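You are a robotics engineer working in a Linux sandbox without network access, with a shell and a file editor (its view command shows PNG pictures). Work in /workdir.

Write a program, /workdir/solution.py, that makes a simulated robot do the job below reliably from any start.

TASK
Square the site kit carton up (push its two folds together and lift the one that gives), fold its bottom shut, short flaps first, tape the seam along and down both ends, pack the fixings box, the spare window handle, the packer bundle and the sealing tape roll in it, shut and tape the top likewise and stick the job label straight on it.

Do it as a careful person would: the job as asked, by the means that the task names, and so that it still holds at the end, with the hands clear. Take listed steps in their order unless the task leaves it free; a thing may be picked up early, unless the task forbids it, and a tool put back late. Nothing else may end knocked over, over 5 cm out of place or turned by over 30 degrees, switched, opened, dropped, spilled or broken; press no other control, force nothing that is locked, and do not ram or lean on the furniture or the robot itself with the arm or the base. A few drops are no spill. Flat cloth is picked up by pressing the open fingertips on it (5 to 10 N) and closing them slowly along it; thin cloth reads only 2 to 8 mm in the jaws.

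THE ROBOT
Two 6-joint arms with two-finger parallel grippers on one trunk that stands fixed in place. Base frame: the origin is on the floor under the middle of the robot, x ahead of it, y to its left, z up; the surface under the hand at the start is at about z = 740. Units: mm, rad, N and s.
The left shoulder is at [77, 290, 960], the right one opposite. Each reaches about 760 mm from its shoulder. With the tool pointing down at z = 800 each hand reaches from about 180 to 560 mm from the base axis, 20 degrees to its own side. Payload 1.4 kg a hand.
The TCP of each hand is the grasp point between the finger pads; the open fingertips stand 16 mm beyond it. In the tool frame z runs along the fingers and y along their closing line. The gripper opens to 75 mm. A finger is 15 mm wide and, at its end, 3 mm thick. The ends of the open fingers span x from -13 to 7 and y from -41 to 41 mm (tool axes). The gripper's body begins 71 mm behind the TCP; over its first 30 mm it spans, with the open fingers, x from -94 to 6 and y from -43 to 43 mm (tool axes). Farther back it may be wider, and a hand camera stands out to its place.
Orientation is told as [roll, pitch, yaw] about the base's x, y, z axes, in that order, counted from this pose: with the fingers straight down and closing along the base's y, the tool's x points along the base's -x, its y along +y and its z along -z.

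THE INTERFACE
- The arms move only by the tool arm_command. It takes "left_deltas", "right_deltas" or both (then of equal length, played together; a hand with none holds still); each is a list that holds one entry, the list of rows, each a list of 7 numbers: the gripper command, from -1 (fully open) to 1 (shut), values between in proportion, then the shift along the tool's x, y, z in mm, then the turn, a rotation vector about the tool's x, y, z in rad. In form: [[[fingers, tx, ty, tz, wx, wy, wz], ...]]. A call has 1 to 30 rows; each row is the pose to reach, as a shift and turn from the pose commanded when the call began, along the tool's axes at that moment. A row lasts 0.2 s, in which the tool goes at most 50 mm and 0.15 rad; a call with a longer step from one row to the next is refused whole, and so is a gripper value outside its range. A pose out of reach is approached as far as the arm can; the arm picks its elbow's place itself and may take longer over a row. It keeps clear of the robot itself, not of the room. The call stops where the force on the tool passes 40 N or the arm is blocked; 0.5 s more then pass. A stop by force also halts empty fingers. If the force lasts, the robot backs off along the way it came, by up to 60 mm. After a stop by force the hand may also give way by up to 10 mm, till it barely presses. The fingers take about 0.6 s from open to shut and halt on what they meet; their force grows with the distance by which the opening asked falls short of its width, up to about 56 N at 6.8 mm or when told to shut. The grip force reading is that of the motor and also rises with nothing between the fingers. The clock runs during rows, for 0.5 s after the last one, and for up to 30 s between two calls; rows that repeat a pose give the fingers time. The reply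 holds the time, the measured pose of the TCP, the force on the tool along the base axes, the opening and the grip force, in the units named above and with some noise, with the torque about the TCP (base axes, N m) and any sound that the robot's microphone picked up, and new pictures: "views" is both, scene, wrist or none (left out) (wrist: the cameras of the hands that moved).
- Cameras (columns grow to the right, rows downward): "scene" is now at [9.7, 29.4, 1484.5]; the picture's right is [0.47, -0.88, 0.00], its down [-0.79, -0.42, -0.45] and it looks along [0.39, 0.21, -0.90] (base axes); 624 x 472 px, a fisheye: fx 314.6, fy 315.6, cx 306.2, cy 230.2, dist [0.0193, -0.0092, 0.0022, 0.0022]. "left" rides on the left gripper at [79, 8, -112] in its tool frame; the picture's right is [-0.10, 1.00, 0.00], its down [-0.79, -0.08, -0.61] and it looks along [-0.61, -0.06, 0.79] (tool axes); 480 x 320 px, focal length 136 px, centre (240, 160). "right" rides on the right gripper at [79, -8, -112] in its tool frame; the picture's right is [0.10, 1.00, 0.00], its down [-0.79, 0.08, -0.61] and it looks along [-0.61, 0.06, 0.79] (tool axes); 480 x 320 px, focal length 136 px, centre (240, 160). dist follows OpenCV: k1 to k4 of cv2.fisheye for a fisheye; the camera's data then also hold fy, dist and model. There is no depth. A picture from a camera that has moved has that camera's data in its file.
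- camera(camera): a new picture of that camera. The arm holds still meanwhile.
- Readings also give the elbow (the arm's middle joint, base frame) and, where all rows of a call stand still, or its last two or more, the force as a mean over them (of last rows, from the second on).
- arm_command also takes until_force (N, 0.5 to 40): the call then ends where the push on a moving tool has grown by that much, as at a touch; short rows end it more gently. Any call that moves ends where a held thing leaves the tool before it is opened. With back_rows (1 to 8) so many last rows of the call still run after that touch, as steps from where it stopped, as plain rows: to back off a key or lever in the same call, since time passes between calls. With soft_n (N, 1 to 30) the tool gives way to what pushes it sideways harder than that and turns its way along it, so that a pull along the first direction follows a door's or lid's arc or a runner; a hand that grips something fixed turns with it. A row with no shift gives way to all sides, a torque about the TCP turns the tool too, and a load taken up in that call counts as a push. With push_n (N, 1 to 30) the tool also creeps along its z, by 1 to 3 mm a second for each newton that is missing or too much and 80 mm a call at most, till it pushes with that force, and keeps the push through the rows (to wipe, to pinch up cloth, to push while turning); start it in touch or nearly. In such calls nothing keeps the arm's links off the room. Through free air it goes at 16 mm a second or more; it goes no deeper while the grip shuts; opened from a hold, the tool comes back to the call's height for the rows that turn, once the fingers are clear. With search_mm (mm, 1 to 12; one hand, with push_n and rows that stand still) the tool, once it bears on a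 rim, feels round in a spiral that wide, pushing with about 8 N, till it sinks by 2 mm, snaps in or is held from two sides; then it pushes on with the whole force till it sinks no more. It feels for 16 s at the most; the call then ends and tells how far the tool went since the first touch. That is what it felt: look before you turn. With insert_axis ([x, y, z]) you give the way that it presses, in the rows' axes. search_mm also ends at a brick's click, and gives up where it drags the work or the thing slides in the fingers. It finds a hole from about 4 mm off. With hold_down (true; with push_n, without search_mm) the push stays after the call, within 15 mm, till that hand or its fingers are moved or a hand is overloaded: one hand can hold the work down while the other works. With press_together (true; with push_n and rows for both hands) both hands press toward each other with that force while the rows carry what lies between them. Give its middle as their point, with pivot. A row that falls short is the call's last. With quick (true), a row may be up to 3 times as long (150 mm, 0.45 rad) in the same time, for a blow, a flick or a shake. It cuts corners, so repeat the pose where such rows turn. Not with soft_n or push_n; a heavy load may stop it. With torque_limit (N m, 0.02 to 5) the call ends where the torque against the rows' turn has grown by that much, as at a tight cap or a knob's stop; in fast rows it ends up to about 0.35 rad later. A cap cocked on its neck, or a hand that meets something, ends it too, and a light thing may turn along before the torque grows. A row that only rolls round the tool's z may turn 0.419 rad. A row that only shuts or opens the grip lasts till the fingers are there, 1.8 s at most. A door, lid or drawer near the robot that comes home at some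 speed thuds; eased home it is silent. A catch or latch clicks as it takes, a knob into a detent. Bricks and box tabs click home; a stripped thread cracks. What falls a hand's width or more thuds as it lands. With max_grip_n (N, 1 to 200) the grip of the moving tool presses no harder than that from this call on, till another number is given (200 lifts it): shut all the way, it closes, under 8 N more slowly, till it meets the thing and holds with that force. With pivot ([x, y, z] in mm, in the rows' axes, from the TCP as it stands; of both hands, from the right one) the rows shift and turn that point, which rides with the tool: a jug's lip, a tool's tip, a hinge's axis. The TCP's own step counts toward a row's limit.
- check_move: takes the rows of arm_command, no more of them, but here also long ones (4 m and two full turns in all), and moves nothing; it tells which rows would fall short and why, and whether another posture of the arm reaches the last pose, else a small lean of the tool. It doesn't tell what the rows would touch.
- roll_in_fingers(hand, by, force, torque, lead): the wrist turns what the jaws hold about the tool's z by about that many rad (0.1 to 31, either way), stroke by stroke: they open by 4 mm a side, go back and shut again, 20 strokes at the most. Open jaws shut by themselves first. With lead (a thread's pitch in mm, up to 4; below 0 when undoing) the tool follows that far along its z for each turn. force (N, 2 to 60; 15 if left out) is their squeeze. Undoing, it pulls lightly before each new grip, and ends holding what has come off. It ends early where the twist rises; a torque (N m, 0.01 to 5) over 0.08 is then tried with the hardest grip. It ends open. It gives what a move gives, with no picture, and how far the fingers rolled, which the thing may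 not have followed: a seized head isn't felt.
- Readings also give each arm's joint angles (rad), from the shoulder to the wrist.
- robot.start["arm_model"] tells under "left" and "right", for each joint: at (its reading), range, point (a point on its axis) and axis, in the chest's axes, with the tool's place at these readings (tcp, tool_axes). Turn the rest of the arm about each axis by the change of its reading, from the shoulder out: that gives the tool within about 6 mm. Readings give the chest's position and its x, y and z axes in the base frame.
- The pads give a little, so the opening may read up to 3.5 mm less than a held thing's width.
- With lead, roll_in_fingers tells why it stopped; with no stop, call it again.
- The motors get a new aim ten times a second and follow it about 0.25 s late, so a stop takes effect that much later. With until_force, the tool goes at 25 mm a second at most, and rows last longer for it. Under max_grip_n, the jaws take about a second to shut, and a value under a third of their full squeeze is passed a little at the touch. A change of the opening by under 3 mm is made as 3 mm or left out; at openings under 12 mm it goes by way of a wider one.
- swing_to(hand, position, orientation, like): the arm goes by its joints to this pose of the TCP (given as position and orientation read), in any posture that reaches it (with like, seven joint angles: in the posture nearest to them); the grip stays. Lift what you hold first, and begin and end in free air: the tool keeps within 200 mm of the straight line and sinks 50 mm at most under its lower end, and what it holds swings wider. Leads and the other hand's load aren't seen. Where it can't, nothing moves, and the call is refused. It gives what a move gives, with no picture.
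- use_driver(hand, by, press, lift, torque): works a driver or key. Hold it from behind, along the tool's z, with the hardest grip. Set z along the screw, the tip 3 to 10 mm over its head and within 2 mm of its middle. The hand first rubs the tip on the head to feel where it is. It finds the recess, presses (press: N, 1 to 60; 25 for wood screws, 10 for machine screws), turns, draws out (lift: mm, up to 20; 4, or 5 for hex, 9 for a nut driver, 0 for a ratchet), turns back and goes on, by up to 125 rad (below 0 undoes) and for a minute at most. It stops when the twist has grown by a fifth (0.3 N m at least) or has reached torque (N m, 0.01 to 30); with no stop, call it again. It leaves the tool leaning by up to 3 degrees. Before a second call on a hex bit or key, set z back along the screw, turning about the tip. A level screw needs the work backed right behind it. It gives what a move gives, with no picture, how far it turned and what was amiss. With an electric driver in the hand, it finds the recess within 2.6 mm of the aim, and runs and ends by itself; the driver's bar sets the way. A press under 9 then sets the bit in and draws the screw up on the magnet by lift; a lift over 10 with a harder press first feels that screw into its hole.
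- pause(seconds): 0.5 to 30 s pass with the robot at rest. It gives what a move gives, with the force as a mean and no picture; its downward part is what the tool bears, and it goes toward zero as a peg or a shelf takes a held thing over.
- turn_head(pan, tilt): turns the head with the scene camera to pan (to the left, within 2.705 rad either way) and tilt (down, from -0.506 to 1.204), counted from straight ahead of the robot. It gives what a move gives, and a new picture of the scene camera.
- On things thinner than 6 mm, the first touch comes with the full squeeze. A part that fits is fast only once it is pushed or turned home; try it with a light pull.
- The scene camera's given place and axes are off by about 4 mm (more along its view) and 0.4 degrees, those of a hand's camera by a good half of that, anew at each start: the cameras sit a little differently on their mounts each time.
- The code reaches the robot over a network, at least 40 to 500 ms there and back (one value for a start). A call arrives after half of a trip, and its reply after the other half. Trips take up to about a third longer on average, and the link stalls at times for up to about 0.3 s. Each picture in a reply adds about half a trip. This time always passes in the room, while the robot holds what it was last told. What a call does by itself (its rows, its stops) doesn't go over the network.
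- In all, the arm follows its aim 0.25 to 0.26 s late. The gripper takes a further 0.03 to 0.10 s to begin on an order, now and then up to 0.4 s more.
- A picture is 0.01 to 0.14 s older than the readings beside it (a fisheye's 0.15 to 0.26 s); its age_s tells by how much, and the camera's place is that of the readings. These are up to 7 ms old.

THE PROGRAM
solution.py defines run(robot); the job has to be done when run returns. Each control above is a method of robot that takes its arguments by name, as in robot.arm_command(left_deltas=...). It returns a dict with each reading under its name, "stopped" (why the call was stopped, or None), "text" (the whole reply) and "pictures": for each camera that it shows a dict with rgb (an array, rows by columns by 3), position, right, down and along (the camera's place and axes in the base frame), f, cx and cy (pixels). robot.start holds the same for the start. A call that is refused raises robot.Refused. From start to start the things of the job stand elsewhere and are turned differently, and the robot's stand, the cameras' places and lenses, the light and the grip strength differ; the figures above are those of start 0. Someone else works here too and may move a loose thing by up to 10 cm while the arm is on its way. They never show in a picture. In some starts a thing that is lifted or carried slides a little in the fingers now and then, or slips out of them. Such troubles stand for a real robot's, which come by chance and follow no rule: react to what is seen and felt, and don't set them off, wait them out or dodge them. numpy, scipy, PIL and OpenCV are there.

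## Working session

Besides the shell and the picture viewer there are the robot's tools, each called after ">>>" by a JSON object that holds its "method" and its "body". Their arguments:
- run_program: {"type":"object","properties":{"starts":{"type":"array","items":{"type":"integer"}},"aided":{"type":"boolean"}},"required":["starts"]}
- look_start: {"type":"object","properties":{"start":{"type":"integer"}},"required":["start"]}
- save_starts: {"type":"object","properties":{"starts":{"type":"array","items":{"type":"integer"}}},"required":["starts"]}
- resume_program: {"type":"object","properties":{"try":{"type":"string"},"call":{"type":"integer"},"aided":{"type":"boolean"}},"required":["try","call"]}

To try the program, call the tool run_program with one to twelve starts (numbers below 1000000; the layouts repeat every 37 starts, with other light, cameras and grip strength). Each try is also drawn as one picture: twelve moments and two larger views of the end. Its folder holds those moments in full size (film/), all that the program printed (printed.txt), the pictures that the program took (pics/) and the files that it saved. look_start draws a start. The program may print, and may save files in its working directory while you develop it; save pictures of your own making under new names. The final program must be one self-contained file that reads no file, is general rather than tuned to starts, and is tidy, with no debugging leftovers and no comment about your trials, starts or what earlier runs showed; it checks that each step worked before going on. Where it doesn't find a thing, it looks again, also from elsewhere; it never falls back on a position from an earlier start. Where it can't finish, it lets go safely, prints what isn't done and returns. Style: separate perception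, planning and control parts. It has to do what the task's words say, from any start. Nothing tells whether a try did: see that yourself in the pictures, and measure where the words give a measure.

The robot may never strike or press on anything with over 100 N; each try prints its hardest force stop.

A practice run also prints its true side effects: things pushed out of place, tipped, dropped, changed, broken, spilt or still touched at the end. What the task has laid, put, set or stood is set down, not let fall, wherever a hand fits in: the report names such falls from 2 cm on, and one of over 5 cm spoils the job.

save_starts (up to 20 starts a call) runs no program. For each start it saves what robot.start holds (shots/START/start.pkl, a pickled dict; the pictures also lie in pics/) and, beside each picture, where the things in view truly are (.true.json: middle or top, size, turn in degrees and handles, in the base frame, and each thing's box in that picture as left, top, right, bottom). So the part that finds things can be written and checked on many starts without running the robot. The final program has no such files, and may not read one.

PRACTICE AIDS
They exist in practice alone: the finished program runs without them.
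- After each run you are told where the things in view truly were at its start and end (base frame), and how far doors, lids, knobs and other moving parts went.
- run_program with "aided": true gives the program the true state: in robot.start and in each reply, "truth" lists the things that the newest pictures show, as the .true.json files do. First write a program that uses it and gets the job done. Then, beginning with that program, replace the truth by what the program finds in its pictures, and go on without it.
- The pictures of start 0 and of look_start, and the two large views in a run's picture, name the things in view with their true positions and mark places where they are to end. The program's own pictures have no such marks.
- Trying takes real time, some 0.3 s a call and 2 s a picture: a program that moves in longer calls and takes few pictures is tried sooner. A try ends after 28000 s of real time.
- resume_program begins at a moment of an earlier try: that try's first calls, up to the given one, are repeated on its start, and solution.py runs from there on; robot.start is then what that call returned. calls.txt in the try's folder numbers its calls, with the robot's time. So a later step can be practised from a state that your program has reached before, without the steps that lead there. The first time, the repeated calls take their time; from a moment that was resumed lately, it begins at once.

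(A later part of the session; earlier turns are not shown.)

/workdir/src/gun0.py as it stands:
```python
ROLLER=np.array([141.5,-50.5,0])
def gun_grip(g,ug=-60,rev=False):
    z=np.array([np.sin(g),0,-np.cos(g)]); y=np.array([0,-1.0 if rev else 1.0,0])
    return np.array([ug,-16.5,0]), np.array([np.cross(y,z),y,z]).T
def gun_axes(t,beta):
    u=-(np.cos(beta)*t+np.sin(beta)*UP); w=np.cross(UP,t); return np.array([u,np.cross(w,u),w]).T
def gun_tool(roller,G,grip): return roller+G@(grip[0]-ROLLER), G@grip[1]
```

View /workdir/tmp/m.png

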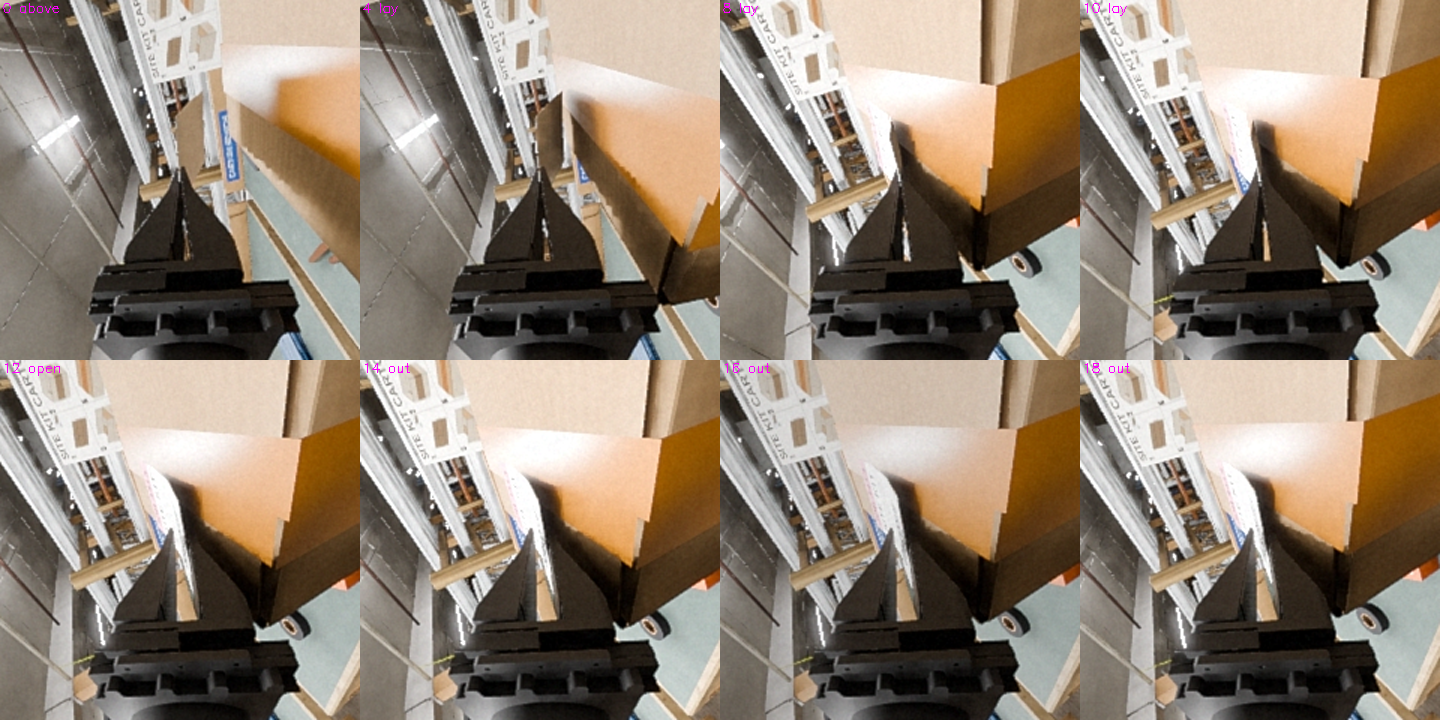

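```bash
cd /workdir; ls; cat mk.sh
```

```text
dry.py
exp.py
exp_gunpick.py
exp_sq.py
exp_tape1.py
exp_tape2.py
exp_tape3.py
exp_turn.py
mk.sh
mont.py
pics
runs
sheet.py
shots
solution.py
src
start0
tmp
tools_mont.py
tools_tab.py
#!/bin/sh
# mk.sh [RUN NAME]
python3 - "$@" <<'P' > tmp/res.py
import sys,glob,pickle
if len(sys.argv)>2:
    r=sorted(glob.glob('runs/%s*'%sys.argv[1]))[-1]; b=open(r+'/ck_%s.pkl'%sys.argv[2],'rb').read()
    print('RESUME=%r'%b); print(r,'call',pickle.loads(b)['n'],file=sys.stderr)
else: print('RESUME=None')
P
cat tmp/res.py src/kin.py src/base0.py src/gun0.py exp_sq.py exp_turn.py exp_gunpick.py exp.py > solution.py
```

```bash
cd /workdir; cat src/kin.py src/base0.py src/gun0.py src/cam.py
```

```text
import numpy as np
LIM = np.array([[-2.583, 3.019], [-1.536, 2.059], [0.035, 3.054], [-1.536, 1.536], [0.035, 3.107], [-2.059, 2.059]])
def ik(hand, p, R):
    s = 1.0 if hand == 'left' else -1.0
    x, z = R[:, 0], R[:, 2]
    w = np.asarray(p, float) - 166.3 * z - 44.0 * x - [60.0, 300.0 * s, 960.0]
    az = np.arctan2(w[1], w[0])
    rad = np.array([np.cos(az), np.sin(az), 0.0]); lat = np.array([-np.sin(az), np.cos(az), 0.0])
    side = np.arcsin(np.clip(z @ lat, -1, 1))
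    pitch = np.arctan2(-z[2], z @ rad)
    if pitch < -2: pitch += 2*np.pi
    r = np.hypot(w[0], w[1]) - 20.0 - 74.0 * np.cos(pitch)
    h = w[2] + 74.0 * np.sin(pitch)
    d = np.hypot(r, h); a, b = 264.0, 252.24
    if d >= a + b or d<20: return None
    q2 = np.arctan2(r, h) - np.arccos((a * a + d * d - b * b) / (2 * a * d))
    q3 = np.pi - np.arccos((a * a + b * b - d * d) / (2 * a * b)) + np.arctan2(60, 245)
    q4 = pitch - (q2 + q3 - np.pi / 2)
    x0 = -np.sin(pitch) * rad - np.cos(pitch) * np.array([0, 0, 1.0])
    roll = np.arctan2(np.cross(x0, x) @ z, x0 @ x)
    return np.array([-s * az, q2, q3, q4, np.pi / 2 + s * side, -s * roll])
def margin(hand, p, R):
    q = ik(hand, p, R)
    if q is None: return -9.0
    m=np.minimum(q - LIM[:, 0], LIM[:, 1] - q)
    m[2]=min(m[2],q[2]-0.45)
    return float(m.min())
def fk(hand, q):
    s = 1.0 if hand == 'left' else -1.0
    az = -s * q[0]; up = np.array([0, 0, 1.0])
    rad = np.array([np.cos(az), np.sin(az), 0.0]); lat = np.array([-np.sin(az), np.cos(az), 0.0])
    way = lambda a: np.cos(a) * rad - np.sin(a) * up
    p1 = np.array([60.0, 300.0 * s, 960.0]); p2 = p1 + 20 * rad
    p3 = p2 + 264 * way(q[1] - np.pi / 2)
    fore = q[1] + q[2] - np.pi / 2
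    p4 = p3 + 245 * way(fore) + 60 * way(fore - np.pi / 2)
    pitch = fore + q[3]
    w = p4 + 74 * way(pitch)
    side = s * (q[4] - np.pi / 2)
    z = np.cos(side) * way(pitch) + np.sin(side) * lat
    x0 = way(pitch + np.pi / 2); roll = -s * q[5]
    x = np.cos(roll) * x0 + np.sin(roll) * np.cross(z, x0)
    p = w + 166.3 * z + 44 * x
    P = np.array([p1, p2, p3, p4, w, w]); A = np.array([-s * up, lat, lat, lat, -s * x0, -s * z])
    return p, np.array([x, np.cross(z, x), z]).T, P, A
def jac(hand, q, at=None):
    p, R, P, A = fk(hand, q)
    return np.vstack([np.cross(A, (p if at is None else at) - P).T / 1000, A.T])
KP = np.array([80.0, 80.0, 80.0, 10.0, 10.0, 10.0])
def load(hand, p, R, F, at=None, *more):
    q = ik(hand, p, R)
    if q is None: print('   !no ik',hand,p); return p,R
    a=(F,at)+more
    dq=sum(jac(hand, q, at)[:3].T @ np.asarray(F, float) / KP for F,at in zip(a[::2],a[1::2]))
    return fk(hand, q+dq)[:2]
import numpy as np, pickle
from scipy.spatial.transform import Rotation as Rot
np.set_printoptions(precision=2, suppress=True, linewidth=160)
DRY=False; QUIET=[]
R0 = np.diag([-1.0, 1.0, -1.0])
UP=np.array([0,0,1.0])
def unit(v):
    v=np.asarray(v,float); return v/np.linalg.norm(v)
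def rpy(o): return Rot.from_euler('xyz', o).as_matrix() @ R0
def to_rpy(R): return Rot.from_matrix(R @ R0.T).as_euler('xyz')
def rv(R): return Rot.from_matrix(R).as_rotvec()
def rot(v): return Rot.from_rotvec(v).as_matrix()
def frame(z, xh):
    z=unit(z); x=unit(np.array(xh,float)-np.dot(xh,z)*z); return np.array([x,np.cross(z,x),z]).T
def framey(z, yh):
    z=unit(z); y=unit(np.array(yh,float)-np.dot(yh,z)*z); return np.array([np.cross(y,z),y,z]).T
rad=np.radians
class Bot:
    def __init__(s, robot):
        s.r=robot; s.last=robot.start; s.log=[]; s.n=0; s.T={}
        s.cmd={h:(np.array(s.last[h+'_position'],float), rpy(s.last[h+'_orientation'])) for h in ('left','right')}
        s.g={h:1-s.last[h+'_opening']/37.5 for h in ('left','right')}
        s.note(s.last); s.v={}; s.at=None
        if RESUME:
            d=pickle.loads(RESUME); s.cmd,s.g,s.T,s.v,s.n,s.at,s.last=d['cmd'],d['g'],d['T'],d['v'],d['n'],d['at'],d['last']
    def ck(s,name):
        pickle.dump(dict(cmd=s.cmd,g=s.g,T=s.T,v=s.v,n=s.n,at=name,last={k:v for k,v in s.last.items() if k not in('pictures','truth','text')}),open('ck_%s.pkl'%name,'wb')); print('== ck',name,s.n)
    def do(s,name,f,*a,**k):
        if s.at:
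            if s.at==name: s.at=None
            return
        f(s,*a,**k); s.ck(name)
    def head(s,pan,tilt):
        s.last=s.r.turn_head(pan=pan,tilt=tilt); s.n+=1; s.note(s.last)
    def wait(s,t):
        s.last=s.r.pause(seconds=t); s.n+=1
    def guess(s,h):
        p,R=s.pose(h); q=ik(h,p,R); W=np.r_[s.last[h+'_force'],s.last[h+'_torque']]
        return fk(h,q-jac(h,q).T@W/KP)[:2]
    def note(s,r):
        for t in r.get('truth') or []: s.T[t['name'].replace('site kit carton ','')]=t
    def pose(s,h): return np.array(s.last[h+'_position'],float), rpy(s.last[h+'_orientation'])
    def go(s,step=30,astep=0.12,left=None,right=None,hold=0,**kw):
        ways={h:(w if isinstance(w,list) else [w]) for h,w in (('left',left),('right',right)) if w is not None}
        N=max(len(w) for w in ways.values()); cur=dict(s.cmd); seq=[]
        for k in range(N):
            tg={h:w[min(k,len(w)-1)] for h,w in ways.items()}
            n=1
            for h,(p,R) in tg.items():
                n=max(n,int(np.ceil(np.linalg.norm(p-cur[h][0])/step)),int(np.ceil(np.linalg.norm(rv(cur[h][1].T@R))/astep)))
            for i in range(1,n+1):
                seq.append({h:(cur[h][0]+(np.array(p,float)-cur[h][0])*i/n,cur[h][1]@rot(rv(cur[h][1].T@R)*i/n)) for h,(p,R) in tg.items()})
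            cur.update(seq[-1])
        seq+=[seq[-1]]*hold
        for h in ways:
            m=min(margin(h,*e[h]) for e in seq)
            if m<0.0: print('   !margin',h,round(m,2),seq[-1][h][0])
        while seq:
            part,seq=seq[:30],seq[30:]
            a={}
            for h in ways:
                pc,Rc=s.cmd[h]
                a[h+'_deltas']=[[[float(x) for x in (s.g[h],*(Rc.T@(e[h][0]-pc)),*rv(Rc.T@e[h][1]))] for e in part]]
            s.last=s.r.arm_command(**a,**kw); s.n+=1
            s.cmd.update(part[-1])
            for k in s.last:
                if 'out of reach' in k or ('hear' in k and 'rip' not in str(s.last[k])): print('   NOTE',k,s.last[k])
                if 'out of reach' in k: s.cmd[k.split()[0]]=s.guess(k.split()[0])
            if s.last['stopped']:
                print('STOP',s.last['stopped'])
                if 'measured one' in s.last['stopped']:
                    for h in s.cmd: s.cmd[h]=s.pose(h)
                break
        return s.last
    def grip(s,n=3,left=None,right=None,**kw):
        a={}
        for h,w in (('left',left),('right',right)):
            if w is not None:
                s.g[h]=float(np.clip(1-w/37.5,-1,1)); a[h+'_deltas']=[[[s.g[h],0,0,0,0,0,0]]*n]
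        s.last=s.r.arm_command(**a,**kw); s.n+=1; return s.last
    def snap(s,c='scene',tag=''):
        r=s.r.camera(camera=c); s.note(r); s.n+=1
        s.log.append(dict(tag=tag,cam=c,pic=r['pictures'][c],truth=r.get('truth'),last={k:v for k,v in s.last.items() if k!='pictures'},cmd=dict(s.cmd)))
        pickle.dump(s.log,open('log.pkl','wb'))
        o=''
        for t in r.get('truth') or []:
            n=t['name'].replace('site kit carton ','')
            if 'now' in t and (t['now']>0.9 or n=='left wall') and n not in ('back wall','right wall'): o+=' %s=%d'%(''.join(w[0] for w in n.split()),t['now'])
            if n=='inside': o+=' in%s/%d'%(np.array(t['top']),t['yaw'])
        if not QUIET: print('#%d %s [%s]%s'%(s.n,tag,c,o))
        return r
    def st(s,tag=''):
        o='#%d %s'%(s.n,tag)
        for h in ('left','right'):
            p,R=s.pose(h); o+=' | %s p%s d%s F%s o%.0f'%(h[0],p.round(),(p-s.cmd[h][0]).round(),np.round(s.last[h+'_force'],0),s.last[h+'_opening'])
        print(o.replace('. ',' ').replace('.]',']').replace('  ',' '), s.last.get('sound',''))
    def feel(s,h,at,*known):
        "force that the tool puts on things at a point"
        qm=np.delete(s.last[h+'_joint angles'],2); dq=ik(h,*s.cmd[h])-ik(h,*s.pose(h))
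        for F,p in zip(known[::2],known[1::2]): dq=dq-jac(h,qm,p)[:3].T@F/KP
        w=1/np.array([10,22,20,18,14,10.]); A=jac(h,qm,at)[:3].T/KP[:,None]
        return np.linalg.lstsq(A*w[:,None],dq*w,rcond=None)[0]
ROLLER=np.array([141.5,-50.5,0])
def gun_grip(g,ug=-60,rev=False):
    z=np.array([np.sin(g),0,-np.cos(g)]); y=np.array([0,-1.0 if rev else 1.0,0])
    return np.array([ug,-16.5,0]), np.array([np.cross(y,z),y,z]).T
def gun_axes(t,beta):
    u=-(np.cos(beta)*t+np.sin(beta)*UP); w=np.cross(UP,t); return np.array([u,np.cross(w,u),w]).T
def gun_tool(roller,G,grip): return roller+G@(grip[0]-ROLLER), G@grip[1]
import numpy as np, cv2
class Cam:
    def __init__(s,d):
        s.d=d; s.rgb=d.get('rgb'); s.p=np.array(d['position'],float)
        s.R=np.array([d['right'],d['down'],d['along']],float).T
        s.f=np.array([d['f'],d.get('fy',d['f'])]); s.c=np.array([d['cx'],d['cy']]); s.k=np.array(d['dist']) if d.get('model')=='fisheye' else None
    def proj(s,P):
        q=(np.asarray(P,float)-s.p)@s.R
        if s.k is None: return q[...,:2]/np.maximum(q[...,2:],1e-3)*s.f+s.c
        r=np.maximum(np.linalg.norm(q[...,:2],axis=-1),1e-9); t=np.arctan2(r,q[...,2]); t2=t*t
        td=t*(1+t2*(s.k[0]+t2*(s.k[1]+t2*(s.k[2]+t2*s.k[3]))))
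        return q[...,:2]*(td/r)[...,None]*s.f+s.c
    def ray(s,uv):
        m=(np.asarray(uv,float)-s.c)/s.f
        if s.k is None: d=np.concatenate([m,np.ones(m.shape[:-1]+(1,))],-1)
        else:
            td=np.maximum(np.linalg.norm(m,axis=-1),1e-9); t=td.copy()
            for _ in range(6):
                t2=t*t; t=td/(1+t2*(s.k[0]+t2*(s.k[1]+t2*(s.k[2]+t2*s.k[3]))))
            d=np.concatenate([m*(np.sin(t)/td)[...,None],np.cos(t)[...,None]],-1)
        d=d@s.R.T
        return d/np.linalg.norm(d,axis=-1,keepdims=True)
    def hit(s,uv,z):
        d=s.ray(uv); return s.p+d*((z-s.p[2])/d[...,2:])
    def plane(s,o,ex,ey,xr,yr,res):
        X,Y=np.meshgrid(np.arange(*xr,res),np.arange(*yr,res))
        uv=s.proj(np.array(o)+X[...,None]*np.array(ex)+Y[...,None]*np.array(ey)).astype(np.float32)
        return cv2.remap(s.rgb,uv[...,0],uv[...,1],cv2.INTER_CUBIC)
def grid(im,xr,yr,res,step=20):
    im=im.copy()
    for x in range(int(np.ceil(xr[0]/step))*step,int(xr[1]),step):
        u=int((x-xr[0])/res); o=im.copy(); cv2.line(o,(u,0),(u,im.shape[0]),(255,255,0) if x else (255,0,0),1); im=cv2.addWeighted(o,.35,im,.65,0); cv2.putText(im,str(x),(u+1,10),0,.33,(255,0,255),1)
    for y in range(int(np.ceil(yr[0]/step))*step,int(yr[1]),step):
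        u=int((y-yr[0])/res); o=im.copy(); cv2.line(o,(0,u),(im.shape[1],u),(255,255,0) if y else (255,0,0),1); im=cv2.addWeighted(o,.35,im,.65,0); cv2.putText(im,str(y),(1,u-1),0,.33,(255,0,255),1)
    return im
```

```bash
cd /workdir; cat exp_sq.py exp_turn.py exp_gunpick.py
```

```text
TIP=np.array([-3,0,16.])
def square(b,over=143,log=True):
    robot=b.r
    b.head(-0.2,1.0)
    b.g['left']=b.g['right']=1
    tp=lambda h:b.pose(h)[0]+b.pose(h)[1]@TIP
    t=b.T['inside']; a=rad(t['yaw']); ex=np.array([np.cos(a),np.sin(a),0]); ey=np.cross(UP,ex)
    o=np.array(t['top'])*[1,1,0]+42*ey+740*UP
    A=o-110*ex; B=o+110*ex; C=B+150*ex
    def L(p,F=0*UP,tL=35):
        RL=framey(-UP*np.cos(rad(tL))+ex*np.sin(rad(tL))+0.1*ey,-ex); return load('left',p-RL@TIP,RL,F,p)
    def Rr(p,F=0*UP,tR=12,s=0,ty=0.1):
        RR=framey(-UP*np.cos(rad(tR))-ex*np.sin(rad(tR))+ty*ey,-ex); return load('right',p-RR@(TIP+[0,0.42*s,-s]),RR,F,p)
    b.go(left=L(A-20*ex+50*UP),right=Rr(C+20*ex+50*UP))
    b.go(left=L(A-18*ex+2*UP,-3*UP),right=Rr(C+18*ex+2*UP,-3*UP),step=8)
    a=A+(tp('left')-A)*UP; c=C+(tp('right')-C)*UP
    b.go(left=L(a+10*ex,3*ex-3*UP),right=Rr(c-10*ex,-3*ex-3*UP),step=4)
    a=tp('left'); c=tp('right')
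    b.go(left=L(a,18*ex-4*UP),right=Rr(c,-18*ex),step=5); a=tp('left'); c=tp('right')
    arc=lambda th:c+150*((np.cos(rad(th))-1)*ex+np.sin(rad(th))*UP)
    def at(th):
        N=np.interp(th,[0,10,30,60,105,145],[18,16,9,6,5,2]); T=np.interp(th,[0,55],[1,4])
        e=np.cos(rad(th))*ex+np.sin(rad(th))*UP; n=np.cos(rad(th))*UP-np.sin(rad(th))*ex
        F=-N*e+T*n
        tl=np.interp(th,[40,90],[35,50]); tr=np.interp(th,[30,100],[12,-25]); s=np.interp(th,[20,70],[0,20])
        l=L(a,-(F@ex)*ex-4*UP,tl) if th<=100 else L(a-(th-100)*4*ex+(th-100)*2.5*UP,tL=50)
        return l,Rr(arc(th),F,tr,s,np.interp(th,[30,100],[0.1,0.4]))
    last=0
    for th in (12,30,60,85,100,115,130,over):
        w=[at(x) for x in np.linspace(last,th,6)]; last=th
        b.go(left=[x[0] for x in w],right=[x[1] for x in w],step=6)
        if log: b.st('th%d'%th); b.snap(tag='th%d'%th)
    b.go(right=[at(x)[1] for x in (130,110)]+[Rr(arc(100)+50*UP+20*ex,tR=0,ty=0.4)],step=10); b.snap(tag='free')
Y=np.array([0,1.0,0]); X=np.array([1.0,0,0])
SG={'left':1,'right':-1}
def tipof(b,h): return b.pose(h)[0]+b.pose(h)[1]@TIP
def both(b,f,ts,**kw): return b.go(left=[f('left',t) for t in ts],right=[f('right',t) for t in ts],**kw)
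def quarter(b,c0,e0,c1,e1,z1,F=7):
    def clamp(h,c,e,p,out=0,F=0):
        s=SG[h]; f=np.cross(e,UP); d=np.cos(p)*f-np.sin(p)*UP; R=framey(-s*e+d,e); P=c+s*(113.5+out)*e
        return load(h,P-R@TIP,R,-s*F*e,P)
    both(b,lambda h,t:clamp(h,c0+t*UP,e0,rad(35),40),[130,0]); b.st('beside')
    both(b,lambda h,t:clamp(h,c0,e0,rad(35),0,F),[0],step=5); b.st('squeeze'); b.snap(tag='squeeze')
    def at(h,t):
        c=c0+(c1-c0)*t; c[2]=np.interp(t,[0,.2,.5,.8,1],[c0[2],880,905,900,z1]); 
        return clamp(h,c,unit(e0+(e1-e0)*t),rad(np.interp(t,[0,0.1,0.9,1],[35,35,125,125])),0,F)
    both(b,at,np.linspace(0,.5,6),step=10,astep=0.06); b.snap(tag='mid')
    both(b,at,np.linspace(.5,1,6),step=10,astep=0.06); b.st('down'); b.snap(tag='down')
    c=c1*[1,1,0]+z1*UP
    both(b,lambda h,t:clamp(h,c,e1,rad(125),25),[0],step=6)
    both(b,lambda h,t:clamp(h,c+t[0]*UP,e1,rad(t[1]),60),[(0,120),(60,80)]); b.snap(tag='free')
def shorts(b,c,e,zh,over=135):
    f=np.cross(e,UP)
    def at(h,phi,r=58,F=0,gap=0):
        s=SG[h]; a=rad(phi); n=np.cos(a)*s*e+np.sin(a)*UP; u=np.cos(a)*UP-np.sin(a)*s*e
        P=c*[1,1,0]+zh*UP+110*s*e+r*u+(5+gap)*n-20*f; tl=rad(np.interp(phi,[0,60,130],[50,35,18]))
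        R=framey(-np.cos(tl)*UP-np.sin(tl)*s*e,e); return load(h,P-R@TIP,R,-F*n,P)
    both(b,lambda h,t:at(h,0,gap=25),[0]); b.st('ready')
    last=0
    for ph in (45,90,over):
        both(b,lambda h,t:at(h,t,F=min(2,t/20)),np.linspace(last,ph,5),step=6); b.st('ph%d'%ph); b.snap(tag='ph%d'%ph); last=ph
    both(b,lambda h,t:at(h,t,gap=5),[110,80,50],step=10); both(b,lambda h,t:at(h,30,r=90,gap=60),[0]); b.snap(tag='free')
def jgo(b,h,p,R,n=10,**kw):
    q0=ik(h,*b.cmd[h]); q1=ik(h,p,R)
    return b.go(**{h:[fk(h,q0+(q1-q0)*k/n)[:2] for k in range(1,n+1)]},**kw)
def dirv(d): return np.array([np.cos(rad(d)),np.sin(rad(d)),0])
def carton(b):
    t=b.T['inside']; return np.array(t['top'])*[1,1,0], t['yaw']+180
def yaw_by_pinch(b,c0,a0,c1,a1,ztop):
    def at(t,up=0):
        c=c0+(c1-c0)*t; e=dirv(a0+(a1-a0)*t); n=np.cross(UP,e)
        R=framey(-UP,-n); return c+77*n+(ztop-12+up)*UP,R
    b.grip(right=45); jgo(b,'right',*at(0,45)); b.go(right=at(0),step=10); b.st('over flap')
    b.grip(right=0,n=5,max_grip_n=20); b.st('pinched')
    b.go(right=[at(t,6) for t in np.linspace(0,1,9)]+[at(1,-3)],step=10,astep=0.07); b.st('yawed')
    b.grip(right=45); b.go(right=at(1,45)); b.snap(tag='yawed')
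def longs(b,c,a,zh,over=105,F=5):
    e=dirv(a); m=np.cross(e,UP)
    def at(h,phi,r=56,F=0,gap=0):
        s=SG[h]; a=rad(phi); n=np.cos(a)*s*m+np.sin(a)*UP; u=np.cos(a)*UP-np.sin(a)*s*m
        P=c+zh*UP+75*s*m+r*u+(5+gap)*n; tl=rad(np.interp(phi,[0,90],[55,40]))
        R=framey(-np.cos(tl)*UP-np.sin(tl)*s*m,m); return load(h,P-R@TIP,R,-F*n,P)
    b.grip(left=0,right=0)
    both(b,lambda h,t:at(h,0,r=t,gap=40),[110,56]); b.st('ready')
    last=0
    for ph,f in ((45,4),(90,F),(over,F+3)):
        both(b,lambda h,t:at(h,t,F=min(f,t/10)),np.linspace(last,ph,5),step=6); b.st('ph%d'%ph); b.snap(tag='ph%d'%ph); last=ph
    both(b,lambda h,t:at(h,t,gap=5),[80,50,25],step=10); both(b,lambda h,t:at(h,20,r=90,gap=70),[0]); b.snap(tag='free')
def yawm(a): return rot([0,0,a])
def pick_gun(b):
    b.head(-0.6,1.0)
    b.go(right=(np.array([300,-330,980.]),rpy([0,0,-0.3])),left=(np.array([300,380,1000.]),rpy([0,0,0.3]))); b.snap()
    t=b.T['red tape gun']; c=np.array(t['centre']); G=yawm(rad(t['yaw'])); print(c,t['yaw'])
    def tool(c,G,grip,up=0,W=0): return load('right',c+G@grip[0]+up*UP,G@grip[1],W*UP,c+G@[15,0,0]+up*UP)
    g1=gun_grip(rad(25),-65)
    b.go(right=tool(c,G,g1,80)); b.go(right=tool(c,G,g1,-5),step=10); b.grip(right=0,n=4); b.st('gripped')
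    c2=c+[-90,10,0]; az=np.arctan2(c2[1]+300-100,c2[0]-60-60)
    G2=yawm(az+rad(82)); print('turn to',np.degrees(az)+82)
    b.go(right=[tool(c,G,g1,0,5),tool(c,G,g1,25,5),tool(c2,G2,g1,25,5),tool(c2,G2,g1,0,5),tool(c2,G2,g1,-5,0)],step=10,astep=0.08); b.st('turned')
    b.grip(right=70); b.go(right=tool(c2,G2,g1,110)); b.snap()
    t=b.T['red tape gun']; c=np.array(t['centre']); G=yawm(rad(t['yaw'])); print(c,t['yaw'])
    g2=gun_grip(0,-52,True); p,R=tool(c,G,g2,110); print(ik('right',p,R))
    q0=ik('right',*b.cmd['right']); q1=ik('right',p,R)
    b.go(right=[fk('right',q0+(q1-q0)*k/8)[:2] for k in range(1,9)]); b.snap('right','rev')
    b.go(right=tool(c,G,g2,-5),step=10); b.grip(right=0,n=4); b.st('gripped'); b.snap('right','held')
    b.go(right=[tool(c,G,g2,0,5),tool(c,G,g2,150,5)],step=15); b.st('lifted')
    return g2
def jgo(b,h,p,R,n=10,**kw):
    q0=ik(h,*b.cmd[h]); q1=ik(h,p,R)
    return b.go(**{h:[fk(h,q0+(q1-q0)*k/n)[:2] for k in range(1,n+1)]},**kw)
```

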